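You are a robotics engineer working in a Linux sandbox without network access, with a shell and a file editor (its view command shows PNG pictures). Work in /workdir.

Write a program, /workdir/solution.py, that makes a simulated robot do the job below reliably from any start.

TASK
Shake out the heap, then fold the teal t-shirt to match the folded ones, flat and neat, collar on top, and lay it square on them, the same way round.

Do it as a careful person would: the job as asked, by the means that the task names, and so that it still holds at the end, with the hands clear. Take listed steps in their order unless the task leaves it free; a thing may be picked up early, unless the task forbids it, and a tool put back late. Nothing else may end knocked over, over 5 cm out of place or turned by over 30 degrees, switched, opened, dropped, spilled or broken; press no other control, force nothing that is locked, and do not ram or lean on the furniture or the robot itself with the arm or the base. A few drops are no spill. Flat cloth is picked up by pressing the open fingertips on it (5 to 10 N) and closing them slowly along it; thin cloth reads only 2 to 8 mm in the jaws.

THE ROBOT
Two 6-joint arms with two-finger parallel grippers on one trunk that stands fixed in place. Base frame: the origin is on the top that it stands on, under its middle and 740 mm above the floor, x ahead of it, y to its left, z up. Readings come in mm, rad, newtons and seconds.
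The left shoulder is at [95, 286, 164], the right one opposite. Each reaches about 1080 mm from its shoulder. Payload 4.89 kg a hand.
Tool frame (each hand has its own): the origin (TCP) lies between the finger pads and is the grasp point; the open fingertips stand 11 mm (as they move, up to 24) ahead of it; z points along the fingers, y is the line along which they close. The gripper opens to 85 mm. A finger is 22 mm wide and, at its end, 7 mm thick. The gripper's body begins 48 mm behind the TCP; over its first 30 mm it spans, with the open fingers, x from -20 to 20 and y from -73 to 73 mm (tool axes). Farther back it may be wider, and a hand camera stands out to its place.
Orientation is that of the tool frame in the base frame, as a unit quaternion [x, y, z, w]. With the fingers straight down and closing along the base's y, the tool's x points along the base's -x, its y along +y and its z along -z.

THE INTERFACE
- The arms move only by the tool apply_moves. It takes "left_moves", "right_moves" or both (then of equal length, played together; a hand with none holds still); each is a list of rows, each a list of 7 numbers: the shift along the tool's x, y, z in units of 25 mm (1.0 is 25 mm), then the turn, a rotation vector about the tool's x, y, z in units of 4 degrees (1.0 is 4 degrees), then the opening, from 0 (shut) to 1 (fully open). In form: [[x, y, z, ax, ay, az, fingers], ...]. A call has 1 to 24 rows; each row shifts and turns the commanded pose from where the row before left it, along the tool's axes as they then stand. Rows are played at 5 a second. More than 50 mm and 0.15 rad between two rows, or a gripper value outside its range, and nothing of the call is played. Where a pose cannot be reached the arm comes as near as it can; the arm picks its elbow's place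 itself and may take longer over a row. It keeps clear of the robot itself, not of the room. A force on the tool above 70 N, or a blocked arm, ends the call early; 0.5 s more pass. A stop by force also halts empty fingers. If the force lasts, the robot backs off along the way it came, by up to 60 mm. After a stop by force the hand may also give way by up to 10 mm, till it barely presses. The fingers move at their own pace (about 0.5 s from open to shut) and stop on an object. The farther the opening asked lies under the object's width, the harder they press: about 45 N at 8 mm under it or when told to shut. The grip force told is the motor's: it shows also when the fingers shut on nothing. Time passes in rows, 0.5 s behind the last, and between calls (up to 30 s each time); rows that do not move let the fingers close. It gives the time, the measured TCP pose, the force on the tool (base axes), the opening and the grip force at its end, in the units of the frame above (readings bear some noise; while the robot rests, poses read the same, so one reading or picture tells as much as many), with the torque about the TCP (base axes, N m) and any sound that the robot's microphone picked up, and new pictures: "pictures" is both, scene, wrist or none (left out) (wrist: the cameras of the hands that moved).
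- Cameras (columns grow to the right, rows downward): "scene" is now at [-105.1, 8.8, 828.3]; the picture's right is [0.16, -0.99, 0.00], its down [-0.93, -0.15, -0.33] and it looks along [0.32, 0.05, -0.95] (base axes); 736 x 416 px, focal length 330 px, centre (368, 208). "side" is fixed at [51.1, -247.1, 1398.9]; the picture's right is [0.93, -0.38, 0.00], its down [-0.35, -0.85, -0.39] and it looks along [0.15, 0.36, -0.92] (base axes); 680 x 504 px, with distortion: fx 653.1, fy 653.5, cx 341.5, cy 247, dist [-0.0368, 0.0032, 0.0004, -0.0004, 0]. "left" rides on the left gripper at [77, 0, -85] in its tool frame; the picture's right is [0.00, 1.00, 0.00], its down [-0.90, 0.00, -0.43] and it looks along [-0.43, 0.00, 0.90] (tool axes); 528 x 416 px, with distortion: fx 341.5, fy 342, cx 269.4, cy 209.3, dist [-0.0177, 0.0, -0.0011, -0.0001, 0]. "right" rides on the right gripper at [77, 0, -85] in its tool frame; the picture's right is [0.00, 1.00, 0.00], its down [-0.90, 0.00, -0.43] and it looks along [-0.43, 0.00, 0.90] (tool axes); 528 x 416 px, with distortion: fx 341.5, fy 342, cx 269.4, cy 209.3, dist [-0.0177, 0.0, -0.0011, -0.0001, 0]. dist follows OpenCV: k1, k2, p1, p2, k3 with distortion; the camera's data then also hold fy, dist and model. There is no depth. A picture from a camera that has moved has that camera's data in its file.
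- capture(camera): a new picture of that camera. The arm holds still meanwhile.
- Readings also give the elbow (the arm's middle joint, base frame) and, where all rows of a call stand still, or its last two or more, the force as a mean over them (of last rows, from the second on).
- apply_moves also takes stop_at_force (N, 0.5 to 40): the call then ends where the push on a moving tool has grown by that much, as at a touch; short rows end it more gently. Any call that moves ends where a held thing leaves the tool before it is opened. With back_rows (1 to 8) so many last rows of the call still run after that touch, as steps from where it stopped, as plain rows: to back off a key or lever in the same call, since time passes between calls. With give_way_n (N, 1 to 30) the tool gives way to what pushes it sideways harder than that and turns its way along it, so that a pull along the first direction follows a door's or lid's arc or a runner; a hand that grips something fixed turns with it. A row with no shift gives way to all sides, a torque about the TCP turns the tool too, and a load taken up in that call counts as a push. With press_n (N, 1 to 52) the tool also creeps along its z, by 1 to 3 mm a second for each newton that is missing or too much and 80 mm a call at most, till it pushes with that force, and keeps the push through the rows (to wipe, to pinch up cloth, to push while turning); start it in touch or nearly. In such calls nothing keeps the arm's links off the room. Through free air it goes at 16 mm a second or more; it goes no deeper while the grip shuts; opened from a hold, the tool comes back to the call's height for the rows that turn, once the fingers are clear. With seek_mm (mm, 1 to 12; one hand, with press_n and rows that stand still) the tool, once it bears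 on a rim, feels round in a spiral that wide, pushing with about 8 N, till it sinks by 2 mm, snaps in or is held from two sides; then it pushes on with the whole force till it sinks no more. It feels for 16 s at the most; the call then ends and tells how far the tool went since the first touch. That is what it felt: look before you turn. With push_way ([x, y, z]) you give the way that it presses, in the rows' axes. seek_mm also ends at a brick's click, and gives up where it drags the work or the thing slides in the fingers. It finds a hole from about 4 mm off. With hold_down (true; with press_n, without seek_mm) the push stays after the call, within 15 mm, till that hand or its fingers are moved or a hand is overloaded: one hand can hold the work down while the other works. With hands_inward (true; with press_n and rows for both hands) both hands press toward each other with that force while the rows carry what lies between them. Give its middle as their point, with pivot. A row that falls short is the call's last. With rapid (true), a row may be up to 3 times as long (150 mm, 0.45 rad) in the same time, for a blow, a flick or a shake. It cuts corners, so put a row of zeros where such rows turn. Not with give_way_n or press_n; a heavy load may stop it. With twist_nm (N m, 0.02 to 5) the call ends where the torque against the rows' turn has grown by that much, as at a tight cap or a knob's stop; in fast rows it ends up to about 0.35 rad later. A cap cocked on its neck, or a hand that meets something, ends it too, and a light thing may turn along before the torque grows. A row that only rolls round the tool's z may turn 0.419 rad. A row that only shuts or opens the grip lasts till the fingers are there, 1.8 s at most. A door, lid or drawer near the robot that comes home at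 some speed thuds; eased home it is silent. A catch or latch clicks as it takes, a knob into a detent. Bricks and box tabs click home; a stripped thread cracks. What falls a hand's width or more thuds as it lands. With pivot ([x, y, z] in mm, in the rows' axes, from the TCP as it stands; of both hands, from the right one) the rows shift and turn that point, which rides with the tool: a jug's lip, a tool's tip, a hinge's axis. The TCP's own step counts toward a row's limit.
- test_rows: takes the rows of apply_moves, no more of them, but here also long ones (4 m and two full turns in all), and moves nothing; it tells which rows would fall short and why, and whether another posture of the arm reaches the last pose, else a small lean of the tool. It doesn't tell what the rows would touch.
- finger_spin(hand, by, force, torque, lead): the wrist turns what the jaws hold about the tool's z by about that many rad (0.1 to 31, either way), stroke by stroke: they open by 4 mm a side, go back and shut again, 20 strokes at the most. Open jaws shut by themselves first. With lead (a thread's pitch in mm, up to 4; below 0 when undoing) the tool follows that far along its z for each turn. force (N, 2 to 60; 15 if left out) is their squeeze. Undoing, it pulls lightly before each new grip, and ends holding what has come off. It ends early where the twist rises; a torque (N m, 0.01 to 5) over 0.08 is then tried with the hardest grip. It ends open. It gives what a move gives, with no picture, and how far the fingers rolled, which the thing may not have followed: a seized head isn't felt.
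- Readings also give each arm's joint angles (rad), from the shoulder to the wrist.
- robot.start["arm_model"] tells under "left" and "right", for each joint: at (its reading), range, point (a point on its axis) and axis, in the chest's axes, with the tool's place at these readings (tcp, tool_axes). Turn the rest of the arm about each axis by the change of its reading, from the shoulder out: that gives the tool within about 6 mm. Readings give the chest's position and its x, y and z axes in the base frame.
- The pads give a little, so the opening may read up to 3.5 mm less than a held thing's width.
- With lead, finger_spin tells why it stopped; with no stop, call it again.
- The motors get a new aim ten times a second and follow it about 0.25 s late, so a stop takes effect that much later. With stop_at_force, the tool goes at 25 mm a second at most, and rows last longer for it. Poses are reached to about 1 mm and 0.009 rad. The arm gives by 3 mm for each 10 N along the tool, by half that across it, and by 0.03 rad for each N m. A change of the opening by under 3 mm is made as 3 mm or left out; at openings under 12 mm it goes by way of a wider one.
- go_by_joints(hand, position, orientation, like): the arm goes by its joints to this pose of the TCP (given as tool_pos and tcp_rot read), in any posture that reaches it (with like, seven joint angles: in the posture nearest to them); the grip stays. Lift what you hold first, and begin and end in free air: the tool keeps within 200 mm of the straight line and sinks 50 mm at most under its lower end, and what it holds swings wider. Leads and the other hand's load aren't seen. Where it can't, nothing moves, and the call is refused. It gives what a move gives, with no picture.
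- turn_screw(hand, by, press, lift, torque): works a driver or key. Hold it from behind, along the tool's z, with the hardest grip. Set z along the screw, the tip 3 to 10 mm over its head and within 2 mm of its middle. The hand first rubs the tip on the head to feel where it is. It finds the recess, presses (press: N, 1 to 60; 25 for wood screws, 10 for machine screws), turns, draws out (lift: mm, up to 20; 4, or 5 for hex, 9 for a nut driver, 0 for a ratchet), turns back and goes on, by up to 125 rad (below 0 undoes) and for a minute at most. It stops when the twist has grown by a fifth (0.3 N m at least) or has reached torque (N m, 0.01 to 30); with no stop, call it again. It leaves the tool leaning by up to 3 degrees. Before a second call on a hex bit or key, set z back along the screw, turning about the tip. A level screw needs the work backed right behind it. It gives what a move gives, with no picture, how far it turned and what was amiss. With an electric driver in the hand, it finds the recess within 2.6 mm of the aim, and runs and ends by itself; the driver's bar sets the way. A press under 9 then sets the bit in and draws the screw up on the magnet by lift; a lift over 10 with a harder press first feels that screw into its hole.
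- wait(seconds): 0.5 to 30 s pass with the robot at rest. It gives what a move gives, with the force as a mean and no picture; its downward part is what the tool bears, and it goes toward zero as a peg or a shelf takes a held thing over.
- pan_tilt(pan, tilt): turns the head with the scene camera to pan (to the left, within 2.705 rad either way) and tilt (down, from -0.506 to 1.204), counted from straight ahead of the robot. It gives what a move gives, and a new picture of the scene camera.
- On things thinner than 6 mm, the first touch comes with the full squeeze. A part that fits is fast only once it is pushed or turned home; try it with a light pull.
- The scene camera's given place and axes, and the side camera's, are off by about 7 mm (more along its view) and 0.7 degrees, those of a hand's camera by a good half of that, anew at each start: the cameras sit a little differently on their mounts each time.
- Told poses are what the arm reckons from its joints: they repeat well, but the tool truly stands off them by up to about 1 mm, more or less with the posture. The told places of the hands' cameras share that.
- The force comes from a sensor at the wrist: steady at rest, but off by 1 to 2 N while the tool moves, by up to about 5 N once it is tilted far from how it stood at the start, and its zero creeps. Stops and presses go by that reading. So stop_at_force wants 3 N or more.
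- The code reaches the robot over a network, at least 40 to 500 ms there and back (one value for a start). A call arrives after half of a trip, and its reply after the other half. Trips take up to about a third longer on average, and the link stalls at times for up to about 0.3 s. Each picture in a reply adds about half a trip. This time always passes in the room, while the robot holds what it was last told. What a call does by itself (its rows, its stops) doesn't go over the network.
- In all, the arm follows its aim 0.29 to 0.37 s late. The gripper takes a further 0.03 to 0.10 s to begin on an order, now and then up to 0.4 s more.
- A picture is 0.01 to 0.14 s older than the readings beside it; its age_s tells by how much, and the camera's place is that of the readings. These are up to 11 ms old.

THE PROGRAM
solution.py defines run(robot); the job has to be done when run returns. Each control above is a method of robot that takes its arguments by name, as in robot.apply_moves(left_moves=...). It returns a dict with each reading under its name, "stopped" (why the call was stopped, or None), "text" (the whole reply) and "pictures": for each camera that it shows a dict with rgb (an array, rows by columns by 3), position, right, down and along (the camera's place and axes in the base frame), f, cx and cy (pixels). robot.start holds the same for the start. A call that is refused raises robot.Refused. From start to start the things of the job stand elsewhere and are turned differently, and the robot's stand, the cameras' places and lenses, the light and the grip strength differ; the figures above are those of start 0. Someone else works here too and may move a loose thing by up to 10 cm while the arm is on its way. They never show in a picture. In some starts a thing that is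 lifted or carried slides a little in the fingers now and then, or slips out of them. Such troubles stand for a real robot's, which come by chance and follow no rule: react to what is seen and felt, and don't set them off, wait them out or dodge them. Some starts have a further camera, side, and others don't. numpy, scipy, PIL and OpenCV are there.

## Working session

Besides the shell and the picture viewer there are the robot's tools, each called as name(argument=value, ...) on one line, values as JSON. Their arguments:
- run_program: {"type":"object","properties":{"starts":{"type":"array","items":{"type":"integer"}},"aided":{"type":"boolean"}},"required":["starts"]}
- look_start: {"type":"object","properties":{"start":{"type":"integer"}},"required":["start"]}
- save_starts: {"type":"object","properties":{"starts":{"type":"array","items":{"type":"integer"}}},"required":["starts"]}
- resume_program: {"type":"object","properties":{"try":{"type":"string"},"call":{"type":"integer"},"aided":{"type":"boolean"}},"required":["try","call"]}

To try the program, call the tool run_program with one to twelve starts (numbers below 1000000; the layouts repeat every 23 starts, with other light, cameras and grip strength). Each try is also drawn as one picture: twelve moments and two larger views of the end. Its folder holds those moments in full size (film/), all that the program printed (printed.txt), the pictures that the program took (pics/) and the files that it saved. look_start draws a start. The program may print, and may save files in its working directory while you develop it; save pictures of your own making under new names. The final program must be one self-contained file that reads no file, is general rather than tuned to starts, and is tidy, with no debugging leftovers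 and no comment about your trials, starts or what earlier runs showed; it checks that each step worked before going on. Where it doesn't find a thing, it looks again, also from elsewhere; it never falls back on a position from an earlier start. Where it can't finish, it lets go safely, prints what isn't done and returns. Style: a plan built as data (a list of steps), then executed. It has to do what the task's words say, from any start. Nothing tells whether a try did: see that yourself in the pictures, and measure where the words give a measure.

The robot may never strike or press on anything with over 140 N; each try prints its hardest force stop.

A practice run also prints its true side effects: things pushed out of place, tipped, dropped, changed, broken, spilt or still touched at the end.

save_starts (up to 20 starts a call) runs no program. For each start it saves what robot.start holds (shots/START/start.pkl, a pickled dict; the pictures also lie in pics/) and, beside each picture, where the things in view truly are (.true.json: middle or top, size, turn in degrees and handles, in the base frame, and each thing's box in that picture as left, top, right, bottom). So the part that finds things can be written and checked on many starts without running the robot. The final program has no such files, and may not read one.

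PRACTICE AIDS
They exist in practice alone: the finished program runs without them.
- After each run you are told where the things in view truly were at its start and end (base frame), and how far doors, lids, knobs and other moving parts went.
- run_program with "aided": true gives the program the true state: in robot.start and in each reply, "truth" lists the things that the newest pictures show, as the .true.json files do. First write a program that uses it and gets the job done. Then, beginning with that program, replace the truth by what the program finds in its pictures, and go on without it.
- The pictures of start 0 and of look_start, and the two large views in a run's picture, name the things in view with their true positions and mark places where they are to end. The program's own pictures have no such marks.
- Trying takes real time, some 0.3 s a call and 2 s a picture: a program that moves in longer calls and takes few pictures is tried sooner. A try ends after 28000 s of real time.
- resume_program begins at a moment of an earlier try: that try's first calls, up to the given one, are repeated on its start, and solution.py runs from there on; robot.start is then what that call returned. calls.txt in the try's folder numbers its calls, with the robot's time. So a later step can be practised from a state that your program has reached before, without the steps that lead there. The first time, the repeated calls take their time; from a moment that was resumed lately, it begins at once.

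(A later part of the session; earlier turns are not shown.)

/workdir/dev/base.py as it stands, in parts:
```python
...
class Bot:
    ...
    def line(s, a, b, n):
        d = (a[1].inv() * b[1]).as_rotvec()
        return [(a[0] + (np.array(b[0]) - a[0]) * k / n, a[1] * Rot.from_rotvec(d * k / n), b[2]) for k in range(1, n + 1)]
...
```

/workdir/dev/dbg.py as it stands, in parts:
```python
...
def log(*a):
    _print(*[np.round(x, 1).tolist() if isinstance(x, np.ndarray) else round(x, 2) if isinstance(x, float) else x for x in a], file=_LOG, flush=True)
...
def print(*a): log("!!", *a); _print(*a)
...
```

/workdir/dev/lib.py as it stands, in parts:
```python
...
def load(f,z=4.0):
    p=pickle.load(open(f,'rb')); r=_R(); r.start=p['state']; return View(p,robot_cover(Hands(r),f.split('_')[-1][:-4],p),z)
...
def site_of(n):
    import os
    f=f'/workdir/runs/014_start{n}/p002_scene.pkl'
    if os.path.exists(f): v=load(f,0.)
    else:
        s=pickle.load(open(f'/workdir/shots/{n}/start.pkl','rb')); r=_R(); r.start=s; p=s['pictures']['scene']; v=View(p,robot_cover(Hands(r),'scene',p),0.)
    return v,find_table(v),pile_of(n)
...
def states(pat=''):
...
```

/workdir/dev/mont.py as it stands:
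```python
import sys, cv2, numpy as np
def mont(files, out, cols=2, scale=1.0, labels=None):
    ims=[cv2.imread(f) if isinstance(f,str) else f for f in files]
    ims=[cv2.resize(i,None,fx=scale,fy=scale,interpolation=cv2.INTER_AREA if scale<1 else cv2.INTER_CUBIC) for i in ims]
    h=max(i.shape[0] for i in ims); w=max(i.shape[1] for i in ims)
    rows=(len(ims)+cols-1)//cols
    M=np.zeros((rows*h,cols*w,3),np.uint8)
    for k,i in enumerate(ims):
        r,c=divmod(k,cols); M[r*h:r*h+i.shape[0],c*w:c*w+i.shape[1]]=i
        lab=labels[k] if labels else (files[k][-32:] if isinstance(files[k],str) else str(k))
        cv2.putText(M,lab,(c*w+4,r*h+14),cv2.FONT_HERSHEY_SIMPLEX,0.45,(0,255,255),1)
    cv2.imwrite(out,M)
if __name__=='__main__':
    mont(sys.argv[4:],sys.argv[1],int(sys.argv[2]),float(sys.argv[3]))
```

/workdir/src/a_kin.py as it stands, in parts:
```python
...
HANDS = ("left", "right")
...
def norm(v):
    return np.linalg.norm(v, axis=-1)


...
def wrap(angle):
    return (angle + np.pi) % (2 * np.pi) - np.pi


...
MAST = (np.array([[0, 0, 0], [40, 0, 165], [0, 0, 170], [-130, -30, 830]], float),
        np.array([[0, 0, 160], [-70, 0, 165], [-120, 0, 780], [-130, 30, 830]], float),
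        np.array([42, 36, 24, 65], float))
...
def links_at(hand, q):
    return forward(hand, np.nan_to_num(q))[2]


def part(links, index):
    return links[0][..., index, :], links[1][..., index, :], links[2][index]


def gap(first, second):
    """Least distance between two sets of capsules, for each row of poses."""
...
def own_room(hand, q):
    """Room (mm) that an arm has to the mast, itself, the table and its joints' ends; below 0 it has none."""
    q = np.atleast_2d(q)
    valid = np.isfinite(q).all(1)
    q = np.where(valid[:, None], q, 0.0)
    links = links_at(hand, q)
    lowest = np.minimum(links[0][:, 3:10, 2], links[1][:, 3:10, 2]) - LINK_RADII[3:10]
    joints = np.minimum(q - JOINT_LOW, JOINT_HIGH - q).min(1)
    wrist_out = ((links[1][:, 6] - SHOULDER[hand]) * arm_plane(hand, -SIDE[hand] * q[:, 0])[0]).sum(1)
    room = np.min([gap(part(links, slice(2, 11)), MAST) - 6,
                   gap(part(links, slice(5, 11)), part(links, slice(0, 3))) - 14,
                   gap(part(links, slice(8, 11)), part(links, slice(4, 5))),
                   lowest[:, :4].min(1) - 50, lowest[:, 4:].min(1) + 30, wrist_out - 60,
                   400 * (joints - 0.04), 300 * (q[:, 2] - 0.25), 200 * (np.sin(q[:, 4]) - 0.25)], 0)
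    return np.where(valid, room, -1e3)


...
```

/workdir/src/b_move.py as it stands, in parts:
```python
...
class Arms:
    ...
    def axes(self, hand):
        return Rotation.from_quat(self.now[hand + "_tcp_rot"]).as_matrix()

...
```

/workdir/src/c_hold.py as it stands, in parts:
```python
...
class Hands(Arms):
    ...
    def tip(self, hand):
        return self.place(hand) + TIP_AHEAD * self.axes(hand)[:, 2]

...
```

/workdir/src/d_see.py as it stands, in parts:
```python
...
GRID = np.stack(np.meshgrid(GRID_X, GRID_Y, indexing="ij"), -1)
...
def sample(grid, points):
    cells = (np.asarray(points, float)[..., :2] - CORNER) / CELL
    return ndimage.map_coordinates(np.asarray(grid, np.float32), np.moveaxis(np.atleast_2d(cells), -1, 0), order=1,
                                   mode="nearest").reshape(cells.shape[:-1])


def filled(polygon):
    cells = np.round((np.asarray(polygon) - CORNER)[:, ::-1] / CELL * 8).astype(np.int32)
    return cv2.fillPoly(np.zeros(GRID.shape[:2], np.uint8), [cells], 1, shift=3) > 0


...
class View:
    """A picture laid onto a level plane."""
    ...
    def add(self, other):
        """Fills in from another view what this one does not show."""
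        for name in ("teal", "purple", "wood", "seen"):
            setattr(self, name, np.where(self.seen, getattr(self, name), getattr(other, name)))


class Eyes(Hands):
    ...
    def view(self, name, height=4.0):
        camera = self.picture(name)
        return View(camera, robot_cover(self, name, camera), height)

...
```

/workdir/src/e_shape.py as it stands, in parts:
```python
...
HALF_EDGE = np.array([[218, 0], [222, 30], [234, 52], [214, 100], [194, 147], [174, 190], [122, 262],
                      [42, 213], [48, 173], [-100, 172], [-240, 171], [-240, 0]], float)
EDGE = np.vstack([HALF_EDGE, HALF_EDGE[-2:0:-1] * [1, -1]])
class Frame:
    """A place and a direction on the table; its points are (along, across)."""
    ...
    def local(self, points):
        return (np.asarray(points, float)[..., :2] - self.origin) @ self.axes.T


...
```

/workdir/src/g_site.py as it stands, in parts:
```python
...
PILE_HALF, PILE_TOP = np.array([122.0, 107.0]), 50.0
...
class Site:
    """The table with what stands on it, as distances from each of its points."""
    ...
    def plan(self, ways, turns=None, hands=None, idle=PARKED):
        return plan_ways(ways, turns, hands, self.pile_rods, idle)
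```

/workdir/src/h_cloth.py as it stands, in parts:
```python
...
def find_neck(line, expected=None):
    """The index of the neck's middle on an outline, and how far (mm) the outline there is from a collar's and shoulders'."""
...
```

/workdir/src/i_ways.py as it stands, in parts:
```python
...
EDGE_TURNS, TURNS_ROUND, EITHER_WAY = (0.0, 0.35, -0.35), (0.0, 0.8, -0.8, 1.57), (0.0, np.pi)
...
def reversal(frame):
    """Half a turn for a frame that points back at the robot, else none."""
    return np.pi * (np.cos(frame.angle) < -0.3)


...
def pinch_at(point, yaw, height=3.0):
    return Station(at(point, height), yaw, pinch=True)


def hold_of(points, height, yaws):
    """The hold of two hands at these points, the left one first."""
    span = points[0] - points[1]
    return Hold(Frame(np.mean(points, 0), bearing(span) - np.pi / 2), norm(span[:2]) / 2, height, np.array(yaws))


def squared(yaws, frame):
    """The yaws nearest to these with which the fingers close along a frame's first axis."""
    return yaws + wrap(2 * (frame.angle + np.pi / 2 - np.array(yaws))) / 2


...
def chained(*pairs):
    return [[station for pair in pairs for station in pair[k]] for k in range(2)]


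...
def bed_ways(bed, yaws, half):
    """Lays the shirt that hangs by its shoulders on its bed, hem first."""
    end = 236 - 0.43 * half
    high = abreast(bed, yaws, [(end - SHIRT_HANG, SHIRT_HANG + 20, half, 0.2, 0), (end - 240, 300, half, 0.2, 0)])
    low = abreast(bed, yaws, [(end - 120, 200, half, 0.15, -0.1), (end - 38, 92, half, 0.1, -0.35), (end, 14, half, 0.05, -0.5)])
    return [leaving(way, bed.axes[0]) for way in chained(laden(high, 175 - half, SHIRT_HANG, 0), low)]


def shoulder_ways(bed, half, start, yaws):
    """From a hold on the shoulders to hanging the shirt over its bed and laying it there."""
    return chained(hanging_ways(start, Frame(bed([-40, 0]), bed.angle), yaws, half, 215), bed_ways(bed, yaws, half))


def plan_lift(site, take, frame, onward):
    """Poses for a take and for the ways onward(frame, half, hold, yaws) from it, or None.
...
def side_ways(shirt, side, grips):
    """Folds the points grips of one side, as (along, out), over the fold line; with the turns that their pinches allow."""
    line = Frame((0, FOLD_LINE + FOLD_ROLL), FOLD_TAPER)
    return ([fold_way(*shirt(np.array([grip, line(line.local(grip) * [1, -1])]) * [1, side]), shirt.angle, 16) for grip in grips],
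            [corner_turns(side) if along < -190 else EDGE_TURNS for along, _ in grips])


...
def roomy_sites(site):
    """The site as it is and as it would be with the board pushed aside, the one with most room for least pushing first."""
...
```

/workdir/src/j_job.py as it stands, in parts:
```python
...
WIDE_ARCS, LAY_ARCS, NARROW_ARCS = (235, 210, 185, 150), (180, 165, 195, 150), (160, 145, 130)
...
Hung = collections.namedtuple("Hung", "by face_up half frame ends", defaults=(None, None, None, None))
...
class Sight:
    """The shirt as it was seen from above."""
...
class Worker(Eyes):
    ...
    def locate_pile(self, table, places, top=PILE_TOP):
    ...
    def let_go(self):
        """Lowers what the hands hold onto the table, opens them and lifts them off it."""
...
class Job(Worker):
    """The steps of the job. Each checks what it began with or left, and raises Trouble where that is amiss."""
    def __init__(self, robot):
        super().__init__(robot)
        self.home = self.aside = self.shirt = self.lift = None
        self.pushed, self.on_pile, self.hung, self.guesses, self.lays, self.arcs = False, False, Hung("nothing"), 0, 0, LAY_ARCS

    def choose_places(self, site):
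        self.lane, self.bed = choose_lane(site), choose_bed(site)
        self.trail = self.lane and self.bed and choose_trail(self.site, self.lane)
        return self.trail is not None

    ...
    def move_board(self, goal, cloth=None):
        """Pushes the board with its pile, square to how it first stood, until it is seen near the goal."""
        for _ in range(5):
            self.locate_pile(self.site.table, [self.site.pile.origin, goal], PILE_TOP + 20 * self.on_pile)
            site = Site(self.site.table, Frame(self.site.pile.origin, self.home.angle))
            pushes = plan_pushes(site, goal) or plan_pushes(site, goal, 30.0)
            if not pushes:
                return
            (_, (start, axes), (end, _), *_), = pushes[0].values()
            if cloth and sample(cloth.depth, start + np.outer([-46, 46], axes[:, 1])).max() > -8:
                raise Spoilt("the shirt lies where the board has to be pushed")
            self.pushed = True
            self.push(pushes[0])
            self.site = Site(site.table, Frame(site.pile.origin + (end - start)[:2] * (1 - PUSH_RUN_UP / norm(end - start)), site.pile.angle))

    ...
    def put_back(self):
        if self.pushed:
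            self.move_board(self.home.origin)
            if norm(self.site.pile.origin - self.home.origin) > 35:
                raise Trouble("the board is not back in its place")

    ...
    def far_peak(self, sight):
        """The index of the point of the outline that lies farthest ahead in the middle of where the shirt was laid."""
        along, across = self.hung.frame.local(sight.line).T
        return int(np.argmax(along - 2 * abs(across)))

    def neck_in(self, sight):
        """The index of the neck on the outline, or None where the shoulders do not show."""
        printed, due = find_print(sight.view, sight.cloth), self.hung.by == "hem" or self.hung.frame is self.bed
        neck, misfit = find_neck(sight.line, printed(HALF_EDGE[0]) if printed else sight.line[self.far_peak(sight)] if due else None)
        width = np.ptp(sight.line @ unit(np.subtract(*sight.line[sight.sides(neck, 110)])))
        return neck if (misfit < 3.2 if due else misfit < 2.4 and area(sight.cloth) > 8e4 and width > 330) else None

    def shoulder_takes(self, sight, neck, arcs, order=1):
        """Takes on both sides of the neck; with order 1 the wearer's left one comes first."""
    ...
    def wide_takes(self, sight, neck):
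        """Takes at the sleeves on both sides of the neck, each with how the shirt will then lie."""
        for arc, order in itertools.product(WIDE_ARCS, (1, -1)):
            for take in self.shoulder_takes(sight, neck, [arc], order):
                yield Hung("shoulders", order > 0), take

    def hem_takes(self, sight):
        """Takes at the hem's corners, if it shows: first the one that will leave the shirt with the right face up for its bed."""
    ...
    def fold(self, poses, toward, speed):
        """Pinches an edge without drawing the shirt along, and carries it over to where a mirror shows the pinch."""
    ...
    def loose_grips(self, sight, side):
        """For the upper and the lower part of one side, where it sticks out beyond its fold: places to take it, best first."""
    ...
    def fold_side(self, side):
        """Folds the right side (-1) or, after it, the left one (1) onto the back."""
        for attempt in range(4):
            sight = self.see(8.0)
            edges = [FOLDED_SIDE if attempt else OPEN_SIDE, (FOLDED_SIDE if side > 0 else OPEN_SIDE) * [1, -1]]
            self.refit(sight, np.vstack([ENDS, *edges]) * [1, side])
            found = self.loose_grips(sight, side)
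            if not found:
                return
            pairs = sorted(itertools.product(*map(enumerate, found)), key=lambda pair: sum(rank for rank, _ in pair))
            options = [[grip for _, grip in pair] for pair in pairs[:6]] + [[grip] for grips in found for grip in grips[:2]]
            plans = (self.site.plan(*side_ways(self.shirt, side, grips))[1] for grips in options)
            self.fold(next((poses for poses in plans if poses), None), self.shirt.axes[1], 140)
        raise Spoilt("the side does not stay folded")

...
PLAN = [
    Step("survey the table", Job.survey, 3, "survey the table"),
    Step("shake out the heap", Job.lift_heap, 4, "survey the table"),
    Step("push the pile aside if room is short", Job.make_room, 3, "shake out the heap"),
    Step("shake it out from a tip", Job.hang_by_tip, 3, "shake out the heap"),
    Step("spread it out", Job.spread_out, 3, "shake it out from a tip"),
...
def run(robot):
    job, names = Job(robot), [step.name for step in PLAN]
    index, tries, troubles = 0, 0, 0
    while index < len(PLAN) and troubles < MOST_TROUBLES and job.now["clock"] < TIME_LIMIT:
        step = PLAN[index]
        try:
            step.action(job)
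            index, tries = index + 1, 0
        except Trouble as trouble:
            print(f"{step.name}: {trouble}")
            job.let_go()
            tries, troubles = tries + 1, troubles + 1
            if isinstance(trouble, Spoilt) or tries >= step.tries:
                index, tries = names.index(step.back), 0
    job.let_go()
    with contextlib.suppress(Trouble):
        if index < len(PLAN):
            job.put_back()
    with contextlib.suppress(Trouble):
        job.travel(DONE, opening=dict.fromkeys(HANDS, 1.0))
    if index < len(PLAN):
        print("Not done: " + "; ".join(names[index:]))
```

View /workdir/dev/a.png

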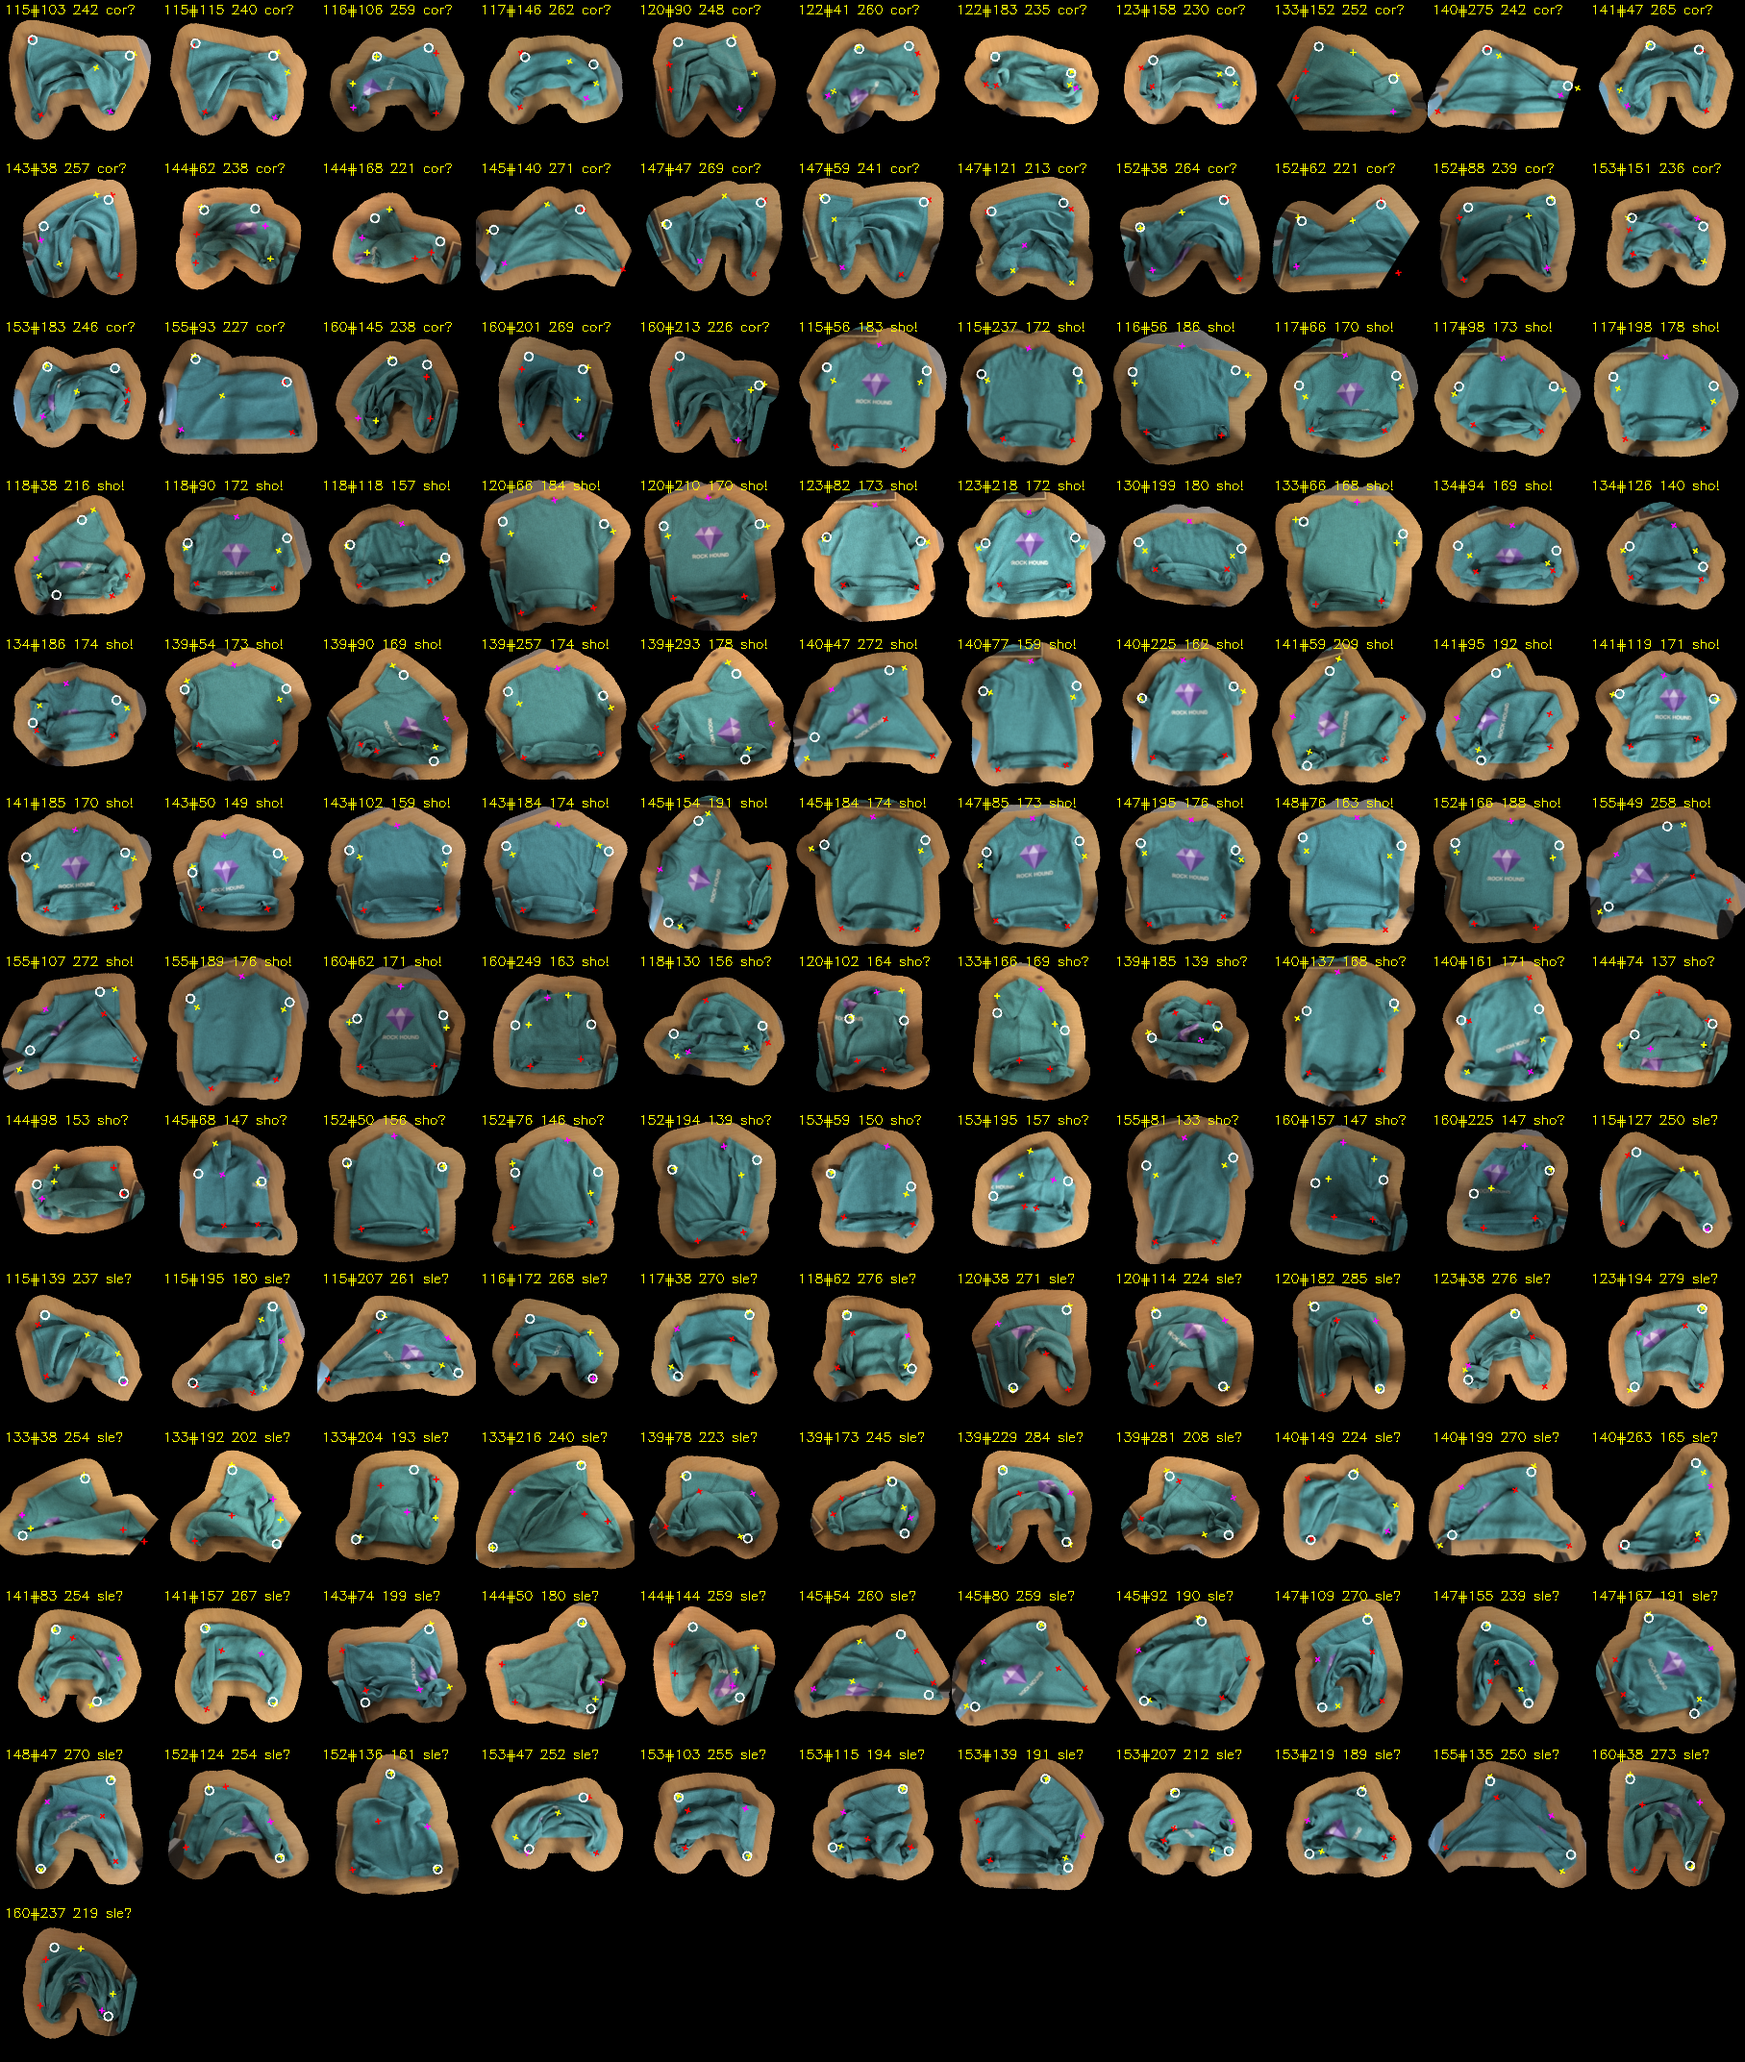

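```bash
cd /workdir; grep -E "choose_|survey home|plan_lift" runs/023_start139/log.txt | head -30 | cut -c1-150; cat > /tmp/q55.py <<'EOF'
exec(open('/workdir/dev/lib.py').read())
import time
v,table,pile=site_of(1); site=Site(table,pile)
key,s,d=next(states('023_139#54'))
bed,lane=d['bed'],d['lane']; print(bed.origin,np.degrees(bed.angle),lane.origin,np.degrees(lane.angle))
j=Job.__new__(Job); j.site=site; j.lane=lane; j.bed=bed; j.lowest=lane.angle; j.hung=Hung('hem',None,173,lane,d['ends'])
nk=j.neck_in(s)
for take in j.shoulder_takes(s,nk,LAY_ARCS):
    t=time.time(); r=plan_lift(site,take,bed,shoulder_ways); print(take.grips.round().tolist(),np.degrees(take.yaws).round(),bool(r),round(time.time()-t,1))
    grips,yaws,turns,_=take; start=hold_of(grips,130,yaws); sq=squared(yaws,start.frame); ways=chained([[pinch_at(g,y)] for g,y in zip(grips,yaws)],shoulder_ways(bed,start.half,start,sq+wrap(bed.angle-start.frame.angle)))
    for n in range(2,len(ways[0])+1): print('  ',n,round(site.plan([w[:n] for w in ways],turns,HANDS)[0],1),end='')
    print()
    for n in range(0,len(ways[0])): print('  ',n,[w[n].tip.round().tolist() for w in ways],round(site.plan([w[n:n+1]*2 for w in ways],[EITHER_WAY]*2,HANDS)[0],1))
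    break
for half in (135,150,170,185): print(half,site.plan(bed_ways(bed,np.full(2,bed.angle+np.pi/2),half),[EITHER_WAY]*2,HANDS)[0])
EOF
OMP_NUM_THREADS=1 python3 /tmp/q55.py
```

```text
     choose_lane (array([198., -80.]), -25)
     choose_bed (array([ 240., -206.]), -30)
     choose_trail (array([ 324., -182.]), 75)
     plan_lift ([[392.0, 45.0], [158.0, -390.0]], None)
     plan_lift ([[399.0, 26.0], [158.0, -390.0]], None)
     plan_lift ([[392.0, 45.0], [277.0, -406.0]], (None, True))
     plan_lift ([[297.0, -237.0], [411.0, 56.0]], (['left'], True))
     plan_lift ([[406.0, -23.0], [291.0, -268.0]], None)
     plan_lift ([[404.0, -42.0], [306.0, -255.0]], None)
     plan_lift ([[291.0, -268.0], [406.0, -23.0]], None)
     plan_lift ([[306.0, -255.0], [404.0, -42.0]], None)
     plan_lift ([[406.0, -23.0], [291.0, -268.0]], (None, True))
     plan_lift ([[385.0, -69.0], [8.0, -213.0]], (None, True))
     plan_lift ([[180.0, 95.0], [349.0, -43.0]], (None, True))
     plan_lift ([[27.0, -184.0], [296.0, -196.0]], None)
     plan_lift ([[43.0, -194.0], [278.0, -203.0]], None)
     plan_lift ([[296.0, -196.0], [27.0, -184.0]], (None, True))
     plan_lift ([[406.0, -18.0], [46.0, -168.0]], (None, True))
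     plan_lift ([[383.0, 21.0], [354.0, -423.0]], (None, True))
     plan_lift ([[247.0, -214.0], [49.0, -174.0]], (None, True))
     plan_lift ([[258.0, -121.0], [-5.0, -128.0]], (None, True))
     plan_lift ([[386.0, 46.0], [203.0, -383.0]], (None, True))
     plan_lift ([[413.0, -36.0], [65.0, -137.0]], (None, True))
     plan_lift ([[263.0, -293.0], [407.0, -22.0]], (['right'], True))
     plan_lift ([[440.0, -21.0], [326.0, -256.0]], None)
     plan_lift ([[440.0, -41.0], [342.0, -248.0]], None)
     plan_lift ([[326.0, -256.0], [440.0, -21.0]], None)
     plan_lift ([[342.0, -248.0], [440.0, -41.0]], None)
     plan_lift ([[440.0, -21.0], [326.0, -256.0]], (None, True))
     plan_lift ([[374.0, -106.0], [15.0, -206.0]], (None, True))
[ 240. -206.] -29.999999999999996 [198. -80.] -25.0
[[401.0, 4.0], [268.0, -286.0]] [107.  30.] True 1.0
   2 0.2   3 0.3   4 0.8   5 1.2   6 1.7   7 3.1   8 3.6   9 3.8   10 3.9   11 3.9
   0 [[401.0, 4.0, 3.0], [268.0, -286.0, 3.0]] 0.3
   1 [[401.0, 4.0, 130.0], [268.0, -286.0, 130.0]] 0.0
   2 [[341.0, -25.0, 325.0], [199.0, -302.0, 325.0]] 0.1
   3 [[281.0, -55.0, 520.0], [130.0, -317.0, 520.0]] 0.5
   4 [[313.0, 0.0, 520.0], [98.0, -372.0, 520.0]] 0.6
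   5 [[79.0, 71.0, 465.0], [-80.0, -205.0, 465.0]] 0.0
   6 [[257.0, -32.0, 300.0], [98.0, -308.0, 300.0]] 2.6
   7 [[361.0, -92.0, 200.0], [201.0, -368.0, 200.0]] 0.5
   8 [[432.0, -133.0, 92.0], [272.0, -409.0, 92.0]] 0.0
   9 [[465.0, -152.0, 14.0], [305.0, -428.0, 14.0]] 0.0
   10 [[486.0, -164.0, 79.0], [327.0, -440.0, 79.0]] 0.0
135 3.5918905955499505
150 3.717604750949706
170 2.381884157814319
185 5.181463505371072
```

```bash
cd /workdir; cat /tmp/q42.py; grep -E "SHORT" runs/023_*/log.txt | cut -c1-420; grep -n -B6 -A3 "SHORT" runs/023_start160/log.txt | cut -c1-200 | head -50
```

```text
exec(open('/workdir/dev/lib.py').read())
for q in ([1.31, -0.44, 2.64, 1.77, 2.0, 2.35],[1.32, -0.43, 2.66, 1.8, 1.99, 2.4],[1.37, -0.42, 2.65, 1.77, 1.97, 2.45]):
    q=np.array([q]); p,ax,L=forward('left',q); print(p.round(), own_room('left',q))
    print([[int(gap(part(L,slice(i,i+1)),part(L,slice(j,j+1)))[0]) for j in range(0,5)] for i in range(5,11)], gap(part(L,slice(2,11)),MAST))
    q2=inverse('left',p-[0,0,42],ax); L=links_at('left',q2); print(own_room('left',q2),[[int(gap(part(L,slice(i,i+1)),part(L,slice(j,j+1)))[0]) for j in range(0,5)] for i in range(5,11)])
runs/023_start160/log.txt:#87 t=261.5 real=2134 cpu=55  travel<approach<pinch<fold<fold_side | l [69, 289, 59] F[0.3, -0.5, -0.8] w42.4 | r [230, -769, 308] F[-0.2, 0.2, -0.2] w84.8 SHORT left hand (row 8: the arm would meet the robot's body; short by 17.0 mm and 0.052 rad) Q [1.31, -0.44, 2.64, 1.77, 2.0, 2.35] [-1.47, -0.3, 1.87, 1.56, 1.57, -0.57]
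runs/023_start160/log.txt:#88 t=262.6 real=2135 cpu=55  travel<approach<pinch<fold<fold_side | l [65, 296, 52] F[0.1, -1.1, -0.2] w42.4 | r [230, -771, 308] F[-0.3, 0.1, 0.2] w84.8 SHORT left hand (row 1: the arm would meet the robot's body; short by 6.0 mm and 0.017 rad) Q [1.32, -0.44, 2.66, 1.78, 1.99, 2.4] [-1.47, -0.3, 1.87, 1.57, 1.57, -0.57]
runs/023_start160/log.txt:#89 t=263.7 real=2136 cpu=55  approach<pinch<fold<fold_side | l [65, 297, 48] F[0.9, -1.6, 0.1] w42.4 SHORT left hand (row 1: the arm would meet the robot's body; short by 40.0 mm and 0.017 rad) Q [1.32, -0.43, 2.66, 1.8, 1.99, 2.4] [-1.47, -0.3, 1.87, 1.57, 1.57, -0.57]
runs/023_start160/log.txt:#91 t=265.8 real=2138 cpu=55  shift<let_go | l [65, 297, 52] F[0.4, -1.0, -0.2] w42.4 SHORT left hand (row 1: the arm would meet the robot's body; short by 30.0 mm and 0.0 rad) Q [1.32, -0.44, 2.66, 1.78, 1.99, 2.4] [-1.47, -0.3, 1.87, 1.57, 1.57, -0.57]
runs/023_start160/log.txt:#95 t=274.7 real=2154 cpu=57  approach<pinch<fold<fold_side | l [53, 297, 51] F[0.7, -1.2, 0.0] w42.0 SHORT left hand (row 1: the arm would meet the robot's body; short by 43.0 mm and 0.017 rad) Q [1.37, -0.42, 2.65, 1.77, 1.97, 2.45] [-1.47, -0.3, 1.87, 1.56, 1.57, -0.57]
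runs/023_start160/log.txt:#97 t=276.9 real=2158 cpu=57  shift<let_go | l [53, 297, 55] F[0.7, -0.7, -0.2] w42.0 SHORT left hand (row 1: the arm would meet the robot's body; short by 29.0 mm and 0.0 rad) Q [1.37, -0.44, 2.64, 1.75, 1.97, 2.45] [-1.47, -0.3, 1.87, 1.56, 1.57, -0.57]
123-#83 t=253.1 real=2109 cpu=53  grip<put<lay<lay_flat | l [59, 253, 15] F[0.0, -0.6, 0.3] w34.4 | r [277, -53, 13] F[0.5, 0.2, -0.8] w34.0
124-#84 t=254.6 real=2122 cpu=53  put<lay<lay_flat | l [38, 240, 79] F[0.5, -0.2, -1.0] w34.4 | r [253, -67, 79] F[1.6, 0.6, -0.7] w34.0
125-#85 t=257.2 real=2126 cpu=53  travel<look<see<check_flat | l [377, 127, 547] F[-0.6, -1.0, -1.3] w84.8 | r [501, -470, 278] F[0.3, 0.7, 0.3] w84.8
126-#86 t=257.2 real=2127 cpu=53 left look<see<check_flat
127-     truth [[383.0, 467.0, 2.0], [576.0, 219.0, 2.0], [336.0, -70.0, 4.0], [46.0, 319.0, 9.0]] neck [120.0, 79.0, 2.0] open 0.93 top 35.0
128-     flatness [4.398, 3.53, 3.967, 0.027, 239.954]
129:#87 t=261.5 real=2134 cpu=55  travel<approach<pinch<fold<fold_side | l [69, 289, 59] F[0.3, -0.5, -0.8] w42.4 | r [230, -769, 308] F[-0.2, 0.2, -0.2] w84.8 SHORT left hand (row 8: the arm would me
130:#88 t=262.6 real=2135 cpu=55  travel<approach<pinch<fold<fold_side | l [65, 296, 52] F[0.1, -1.1, -0.2] w42.4 | r [230, -771, 308] F[-0.3, 0.1, 0.2] w84.8 SHORT left hand (row 1: the arm would mee
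131:#89 t=263.7 real=2136 cpu=55  approach<pinch<fold<fold_side | l [65, 297, 48] F[0.9, -1.6, 0.1] w42.4 SHORT left hand (row 1: the arm would meet the robot's body; short by 40.0 mm and 0.017 rad) Q
132-!! fold the right side in: an arm fell short
133-#90 t=264.8 real=2137 cpu=55  grip<let_go | l [65, 297, 48] F[1.1, -1.4, 0.2] w42.4
134:#91 t=265.8 real=2138 cpu=55  shift<let_go | l [65, 297, 52] F[0.4, -1.0, -0.2] w42.4 SHORT left hand (row 1: the arm would meet the robot's body; short by 30.0 mm and 0.0 rad) Q [1.32, -0.44, 2.6
135-#92 t=269.0 real=2143 cpu=55  travel<look<see<fold_side | l [342, 105, 548] F[-0.3, -1.5, -1.2] w85.2 | r [501, -469, 279] F[-0.1, 0.7, 0.4] w84.8
136-#93 t=269.0 real=2144 cpu=55 left look<see<fold_side
137-     truth [[383.0, 467.0, 2.0], [576.0, 219.0, 2.0], [336.0, -70.0, 4.0], [46.0, 319.0, 9.0]] neck [120.0, 79.0, 2.0] open 0.93 top 35.0
138-#94 t=273.7 real=2153 cpu=57  travel<approach<pinch<fold<fold_side | l [53, 297, 51] F[0.6, -0.7, 0.1] w42.0 | r [230, -770, 308] F[0.3, 0.5, 0.3] w84.8
139:#95 t=274.7 real=2154 cpu=57  approach<pinch<fold<fold_side | l [53, 297, 51] F[0.7, -1.2, 0.0] w42.0 SHORT left hand (row 1: the arm would meet the robot's body; short by 43.0 mm and 0.017 rad) Q
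140-!! fold the right side in: an arm fell short
141-#96 t=275.8 real=2156 cpu=57  grip<let_go | l [53, 297, 51] F[0.7, -0.8, -0.4] w42.0
142:#97 t=276.9 real=2158 cpu=57  shift<let_go | l [53, 297, 55] F[0.7, -0.7, -0.2] w42.0 SHORT left hand (row 1: the arm would meet the robot's body; short by 29.0 mm and 0.0 rad) Q [1.37, -0.44, 2.6
143-#98 t=279.3 real=2162 cpu=57  travel<look<see<fold_side | l [237, 131, 518] F[-0.1, 0.0, -2.2] w84.8 | r [500, -471, 278] F[-0.3, 0.5, 0.3] w84.8
144-#99 t=279.3 real=2164 cpu=57 left look<see<fold_side
145-     truth [[383.0, 467.0, 2.0], [576.0, 219.0, 2.0], [336.0, -70.0, 4.0], [46.0, 319.0, 9.0]] neck [120.0, 79.0, 2.0] open 0.93 top 35.0
```

```bash
cd /workdir; OMP_NUM_THREADS=1 python3 /tmp/q42.py; cat > /tmp/q56.py <<'EOF'
exec(open('/workdir/dev/lib.py').read())
import re
# closest self gaps that the robot did reach (from pictures' states and Q lines), and those where it refused
ok=[];bad=[]
for f in glob.glob('/workdir/runs/02[0-3]_*/log.txt')+glob.glob('/workdir/runs/01[4-9]_*/log.txt'):
    for l in open(f):
        if "meet the robot's body" in l and ' Q ' in l:
            qs=[np.array(eval(x)) for x in re.findall(r'\[[-\d., ]+\]',l.split(' Q ')[-1])]
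            for h,q in zip(HANDS,qs):
                if 'SHORT '+h in l and len(q)==6 and "meet the robot's body" in l.split('SHORT '+h)[1].split('SHORT')[0]: bad.append((f.split('/')[-2],h,q))
seen=set()
for n,h,q in bad:
    L=links_at(h,q[None]); G=np.array([[gap(part(L,slice(i,i+1)),part(L,slice(j,j+1)))[0] for j in range(3)] for i in range(5,11)]); i,j=np.unravel_index(G.argmin(),G.shape)
    k=(n,h,tuple((q*3).round()))
    if k in seen: continue
    seen.add(k); print(n,h,q,'self',int(G.min()),(i+5,j),'mast',int(gap(part(L,slice(2,11)),MAST)[0]),'room',int(own_room(h,q)[0]))
EOF
OMP_NUM_THREADS=1 python3 /tmp/q56.py | cut -c1-160 | tail -40
```

```text
[[ 63. 281.  76.]] [16.39382176]
[[69, 97, 90, 283, -90], [109, 93, 80, 269, 36], [82, 70, 89, 380, 61], [45, 30, 50, 422, 120], [129, 110, 123, 456, 126], [34, 64, 96, 450, 128]] [89.39363189]
[20.3951023] [[44, 67, 64, 284, -90], [87, 61, 53, 270, 35], [82, 74, 92, 372, 61], [45, 48, 67, 447, 120], [129, 115, 128, 468, 126], [34, 82, 111, 472, 128]]
[[ 58. 284.  68.]] [17.3869929]
[[62, 89, 83, 283, -90], [103, 85, 73, 269, 35], [79, 67, 85, 379, 62], [45, 31, 50, 428, 120], [127, 108, 121, 459, 127], [31, 64, 95, 454, 129]] [93.12360839]
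[17.3869929] [[38, 60, 57, 284, -90], [82, 54, 46, 270, 35], [79, 72, 90, 370, 62], [45, 52, 69, 453, 120], [127, 115, 128, 471, 127], [31, 83, 111, 475, 129]]
[[ 46. 287.  68.]] [14.27224332]
[[66, 93, 87, 283, -90], [106, 89, 77, 269, 35], [79, 66, 84, 380, 62], [48, 30, 47, 426, 121], [127, 108, 121, 458, 128], [28, 61, 91, 452, 131]] [94.70739002]
[14.27224332] [[42, 64, 61, 283, -90], [85, 58, 50, 270, 35], [79, 71, 89, 372, 62], [48, 51, 67, 452, 121], [127, 115, 128, 470, 128], [28, 81, 108, 474, 131]]
023_start160 left [ 1.31 -0.44  2.64  1.77  2.    2.35] self 30 (np.int64(8), np.int64(1)) mast 89 room 16
```

```bash
cd /workdir; python3 - <<'EOF'
def edit(p,*pairs):
    s=open(p).read()
    for a,b in pairs:
        assert s.count(a)==1,(s.count(a),a)
        s=s.replace(a,b)
    open(p,'w').write(s)
edit('src/a_kin.py',('''                   gap(part(links, slice(8, 11)), part(links, slice(4, 5))),
''','''                   gap(part(links, slice(8, 10)), part(links, slice(1, 3))) - 36,
                   gap(part(links, slice(8, 11)), part(links, slice(4, 5))),
'''))
edit('src/j_job.py',
('''        for _ in range(5):
            self.locate_pile(self.site.table, [self.site.pile.origin, goal], PILE_TOP + 20 * self.on_pile)
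''','''        for count in range(5):
            with contextlib.suppress(Trouble) if count or self.retry else contextlib.nullcontext():
                self.locate_pile(self.site.table, [self.site.pile.origin, goal], PILE_TOP + 20 * self.on_pile)
'''),
('''        self.pushed, self.on_pile, self.hung, self.guesses, self.lays, self.arcs = False, False, Hung("nothing"), 0, 0, LAY_ARCS
''','''        self.pushed = self.on_pile = False
        self.guesses = self.lays = self.retry = 0
        self.hung, self.arcs = Hung("nothing"), LAY_ARCS
'''),
('''            plans = (self.site.plan(*side_ways(self.shirt, side, grips))[1] for grips in options)
            self.fold(next((poses for poses in plans if poses), None), self.shirt.axes[1], 140)
''','''            plans = filter(None, (self.site.plan(*side_ways(self.shirt, side, grips))[1] for grips in options))
            self.fold([None, *itertools.islice(plans, 1 + self.retry)][-1], self.shirt.axes[1], 140)
'''),
('''    index, tries, troubles = 0, 0, 0
''','''    index = troubles = 0
'''),
('''            index, tries = index + 1, 0
''','''            index, job.retry = index + 1, 0
'''),
('''            tries, troubles = tries + 1, troubles + 1
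            if isinstance(trouble, Spoilt) or tries >= step.tries:
                index, tries = names.index(step.back), 0
    job.let_go()
    with contextlib.suppress(Trouble):
        if index < len(PLAN):
            job.put_back()
''','''            job.retry, troubles = job.retry + 1, troubles + 1
            if isinstance(trouble, Spoilt) or job.retry >= step.tries:
                index, job.retry = names.index(step.back), 0
    job.let_go()
    with contextlib.suppress(Trouble):
        if index < len(PLAN):
            job.retry = 1
            job.put_back()
'''))
EOF
cat > /tmp/q57.py <<'EOF'
# offline feasibility of the main takes on every layout
exec(open('/workdir/dev/lib.py').read())
import time,os
def moved(s,src,dst):
    pts=src(dst.local(GRID)); v=View.__new__(View)
    for k in('teal','purple','wood','seen'): setattr(v,k,sample(getattr(s.view,k),pts)>.5)
    v.rgb=s.view.rgb
    return Sight(v,sample(s.cloth,pts)>.5)
want={'neckD':['023_139#54','023_143#184','023_148#76'],'neckU':['023_147#195','023_152#166','023_141#185'],'hem':['023_139#241','023_148#60'],'flat':['023_140#89']}
ST={k:(s,d) for k,s,d in states('|'.join(x+'$' for v in want.values() for x in v))}
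for n in map(int,sys.argv[1:]):
    f=f'/tmp/places{n}.pkl'; v,table,pile=site_of(n); j=Job.__new__(Job); j.site=Site(table,pile); t=time.time()
    if os.path.exists(f): P=pickle.load(open(f,'rb'))
    else:
        site=next((site for site in roomy_sites(j.site)[:4] if j.choose_places(site)),None)
        if site is None: print(n,'NO PLACE'); continue
        P=[(x.origin,x.angle) for x in(site.pile,j.lane,j.bed,j.trail)]; pickle.dump(P,open(f,'wb'))
    aside,j.lane,j.bed,j.trail=[Frame(*x) for x in P]; j.site=Site(table,aside); j.lowest=j.lane.angle; j.lays=0; j.arcs=LAY_ARCS; rev=bool(reversal(j.bed))
    out='%2d aside %s lane %s %d bed %s %d t%d |'%(n,pile.local(aside.origin).round(),j.lane.origin,np.degrees(j.lane.angle),j.bed.origin,np.degrees(j.bed.angle),time.time()-t)
    def first(takes,frame,ways):
        for i,take in enumerate(takes):
            r=plan_lift(j.site,take,frame,ways)
            if r: return str(i)+('L' if r[0] else '')
            if i>4: break
        return 'X'
    out+=' lay'
    for k in want['neckU' if rev else 'neckD']:
        s,d=ST[k]; s=moved(s,d['lane'],j.lane); j.hung=Hung('hem',None,170,j.lane,None); nk=find_neck(s.line,s.line[j.far_peak(s)])[0]
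        out+=' '+first(j.shoulder_takes(s,nk,LAY_ARCS),j.bed,shoulder_ways)
    s,d=ST[want['neckD' if rev else 'neckU'][0]]; s=moved(s,d['lane'],j.lane); nk=find_neck(s.line,s.line[j.far_peak(s)])[0]
    out+=' wide '+first((t for _,t in j.wide_takes(s,nk)),j.lane,lane_ways)+' hem'
    for k in want['hem']:
        s,d=ST[k]; s=moved(s,d['lane'],j.lane)
        for up in(True,False):
            j.hung=Hung('shoulders',up,250,j.lane,None); out+=' '+first((t for _,t in j.hem_takes(s)),j.lane,lane_ways)
    v=View.__new__(View); m=filled(j.bed(EDGE)); v.teal=m; v.wood=~m; v.purple=m&False; v.seen=m|True; s=Sight(v,m); nk=int(np.argmin(norm(s.line-j.bed(HALF_EDGE[0]))))
    out+=' retake '+first(j.shoulder_takes(s,nk,LAY_ARCS),j.bed,shoulder_ways)+' '+first(j.shoulder_takes(s,nk,NARROW_ARCS),j.bed,shoulder_ways)
    j.lowest=j.bed.angle+np.pi; j.hung=Hung('shoulders',False,170,j.bed,None); out+=' bedhem '+first((t for _,t in j.hem_takes(s)),j.lane,lane_ways)+' bedwide '+first((t for _,t in j.wide_takes(s,nk)),j.lane,lane_ways)
    j.shirt=j.bed; out+=' folds'
    for side in(-1,1):
        found=j.loose_grips(s,side); pairs=sorted(itertools.product(*map(enumerate,found)),key=lambda pair:sum(r for r,_ in pair)); options=[[g for _,g in p] for p in pairs[:6]]
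        out+=' '+next((str(i)+str(g[0].round().astype(int).tolist()) for i,g in enumerate(options) if j.site.plan(*side_ways(j.bed,side,g))[1]),'X')
    print(out,flush=True)
EOF
rm -f /tmp/places*.pkl; export OMP_NUM_THREADS=1; (timeout 570 python3 /tmp/q57.py 22 6 1 5 4 0 2 3 7 8 9 10 > /tmp/o1.txt 2>&1 &  timeout 570 python3 /tmp/q57.py 11 12 13 14 15 16 17 18 19 20 21 > /tmp/o2.txt 2>&1; wait); cat /tmp/o1.txt /tmp/o2.txt
```

```text
<string>:593: RuntimeWarning: overflow encountered in multiply
22 aside [0. 0.] lane [348.  64.] 5 bed [294. 190.] 215 t32 | lay 0 0 0 wide 0 hem 0L 0 0L 0 retake 0 0 bedhem 0 bedwide 1 folds X 2[78, 225]
 6 aside [0. 0.] lane [372.  46.] 0 bed [294. 190.] 220 t39 | lay 0 0 0 wide 0 hem 0L 0 0L 0 retake 0 0 bedhem 0 bedwide 1 folds X 0[117, 249]
 1 aside [0. 0.] lane [228. -80.] -20 bed [ 258. -188.] -25 t26 | lay 3 3 1 wide 1 hem 0 0L 0 0L retake X X bedhem 0 bedwide X folds 2[100, 238] 0[119, 249]
 5 aside [0. 0.] lane [ 264. -110.] -20 bed [ 288. -170.] -20 t25 | lay X X X wide 1 hem 0 0L 0 0L retake X X bedhem 0 bedwide 0 folds 0[119, 248] 0[118, 248]
 4 aside [0. 0.] lane [306. -68.] -20 bed [348. -74.] -10 t14 | lay 0 0 0 wide 1 hem 0 0L 0 0L retake 0 0 bedhem 0 bedwide 0 folds 0[118, 249] 0[119, 248]
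 0 aside [0. 0.] lane [264.  88.] 25 bed [288.  64.] -55 t31 | lay 0 0 0 wide 1 hem 0 0L 0 0L retake 0 X bedhem X bedwide 0 folds 0[119, 248] 0[118, 248]
 2 aside [ -0. 120.] lane [270. 112.] 29 bed [276.  58.] -50 t46 | lay 0 0 0 wide 1 hem 0 0L 0 0L retake 0 X bedhem X bedwide 0 folds 1[117, 248] 0[117, 249]
 3 aside [  0. 120.] lane [258.  88.] 25 bed [294.  76.] -55 t40 | lay 0 0 0 wide 1 hem 0 0L 0 0L retake 0 X bedhem X bedwide 0 folds 0[119, 248] 1[118, 248]
 7 aside [  0. 120.] lane [246.  76.] 25 bed [270.  40.] -55 t36 | lay 0 3 0 wide 1 hem 0 0L 0 0L retake X X bedhem X bedwide 0 folds 0[119, 248] 0[145, 215]
 8 aside [0. 0.] lane [186.  34.] 10 bed [276.  46.] -55 t39 | lay 0 0 0 wide 1 hem 0 0L 0 0L retake 0 X bedhem 0L bedwide 0 folds 0[119, 248] 0[118, 248]
 9 aside [-0. 60.] lane [288.  88.] -50 bed [294.  70.] -55 t49 | lay 0 0 0 wide 1 hem 0 0L 0 0L retake 0 X bedhem X bedwide 0 folds 0[119, 248] 0[118, 248]
<string>:593: RuntimeWarning: overflow encountered in multiply
11 aside [0. 0.] lane [330.  -2.] -5 bed [348. -26.] -5 t15 | lay 0 0 0 wide 1 hem 0 0L 0 0L retake 0 0 bedhem 0 bedwide 0 folds 0[116, 248] 0[118, 248]
12 aside [0. 0.] lane [372. -32.] -14 bed [372. -56.] -14 t14 | lay 0 0 0 wide 1 hem 0 0L 0 0L retake 0 0 bedhem 0 bedwide 0 folds 0[117, 247] 0[119, 249]
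13 aside [0. 0.] lane [270. -50.] -10 bed [ 282. -164.] -20 t37 | lay X X X wide 1 hem 0 0L 0 0L retake X X bedhem 0 bedwide 0 folds 0[119, 248] 0[118, 248]
14 aside [0. 0.] lane [354.  -2.] -10 bed [372. -26.] -5 t14 | lay 0 0 0 wide 1 hem 0 0L 0 0L retake 0 0 bedhem 0 bedwide 0 folds 0[116, 248] 0[118, 248]
15 aside [ -0. 180.] lane [234.  70.] 20 bed [312.  70.] -50 t45 | lay 0 0 0 wide 1 hem 0 0L 0 0L retake 0 0 bedhem X bedwide 0 folds 0[117, 248] 0[117, 249]
16 aside [0. 0.] lane [342. -32.] -5 bed [348. -56.] -10 t16 | lay 0 0 0 wide 1 hem 0 0L 0 0L retake 0 0 bedhem 0 bedwide 0 folds 0[118, 249] 0[119, 248]
17 aside [ -0. 240.] lane [270.  94.] 25 bed [300.  70.] -45 t40 | lay 0 0 0 wide 1 hem 0 0L 0 0L retake 0 0 bedhem X bedwide 0 folds 0[119, 248] 0[117, 249]
18 aside [0. 0.] lane [300. -20.] 0 bed [ 282. -164.] -20 t34 | lay X X X wide 1 hem 0 0L 0 0L retake X X bedhem 0 bedwide 0 folds 0[119, 248] 0[118, 248]
19 aside [ -0. 180.] lane [264.  94.] 25 bed [300.  82.] -50 t49 | lay 0 0 0 wide 1 hem 0 0L 0 0L retake 0 0 bedhem X bedwide 0 folds 0[117, 248] 1[101, 239]
20 aside [0. 0.] lane [354.  -8.] -5 bed [366. -26.] 0 t12 | lay 0 0 0 wide 1 hem 0 0L 0 0L retake 0 0 bedhem 0 bedwide 0 folds 0[117, 248] 0[117, 248]
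21 aside [0. 0.] lane [330. -38.] -5 bed [354. -62.] -5 t16 | lay 0 0 0 wide 1 hem 0 0L 0 0L retake 0 0 bedhem 0 bedwide 0 folds 0[116, 248] 0[118, 248]
```

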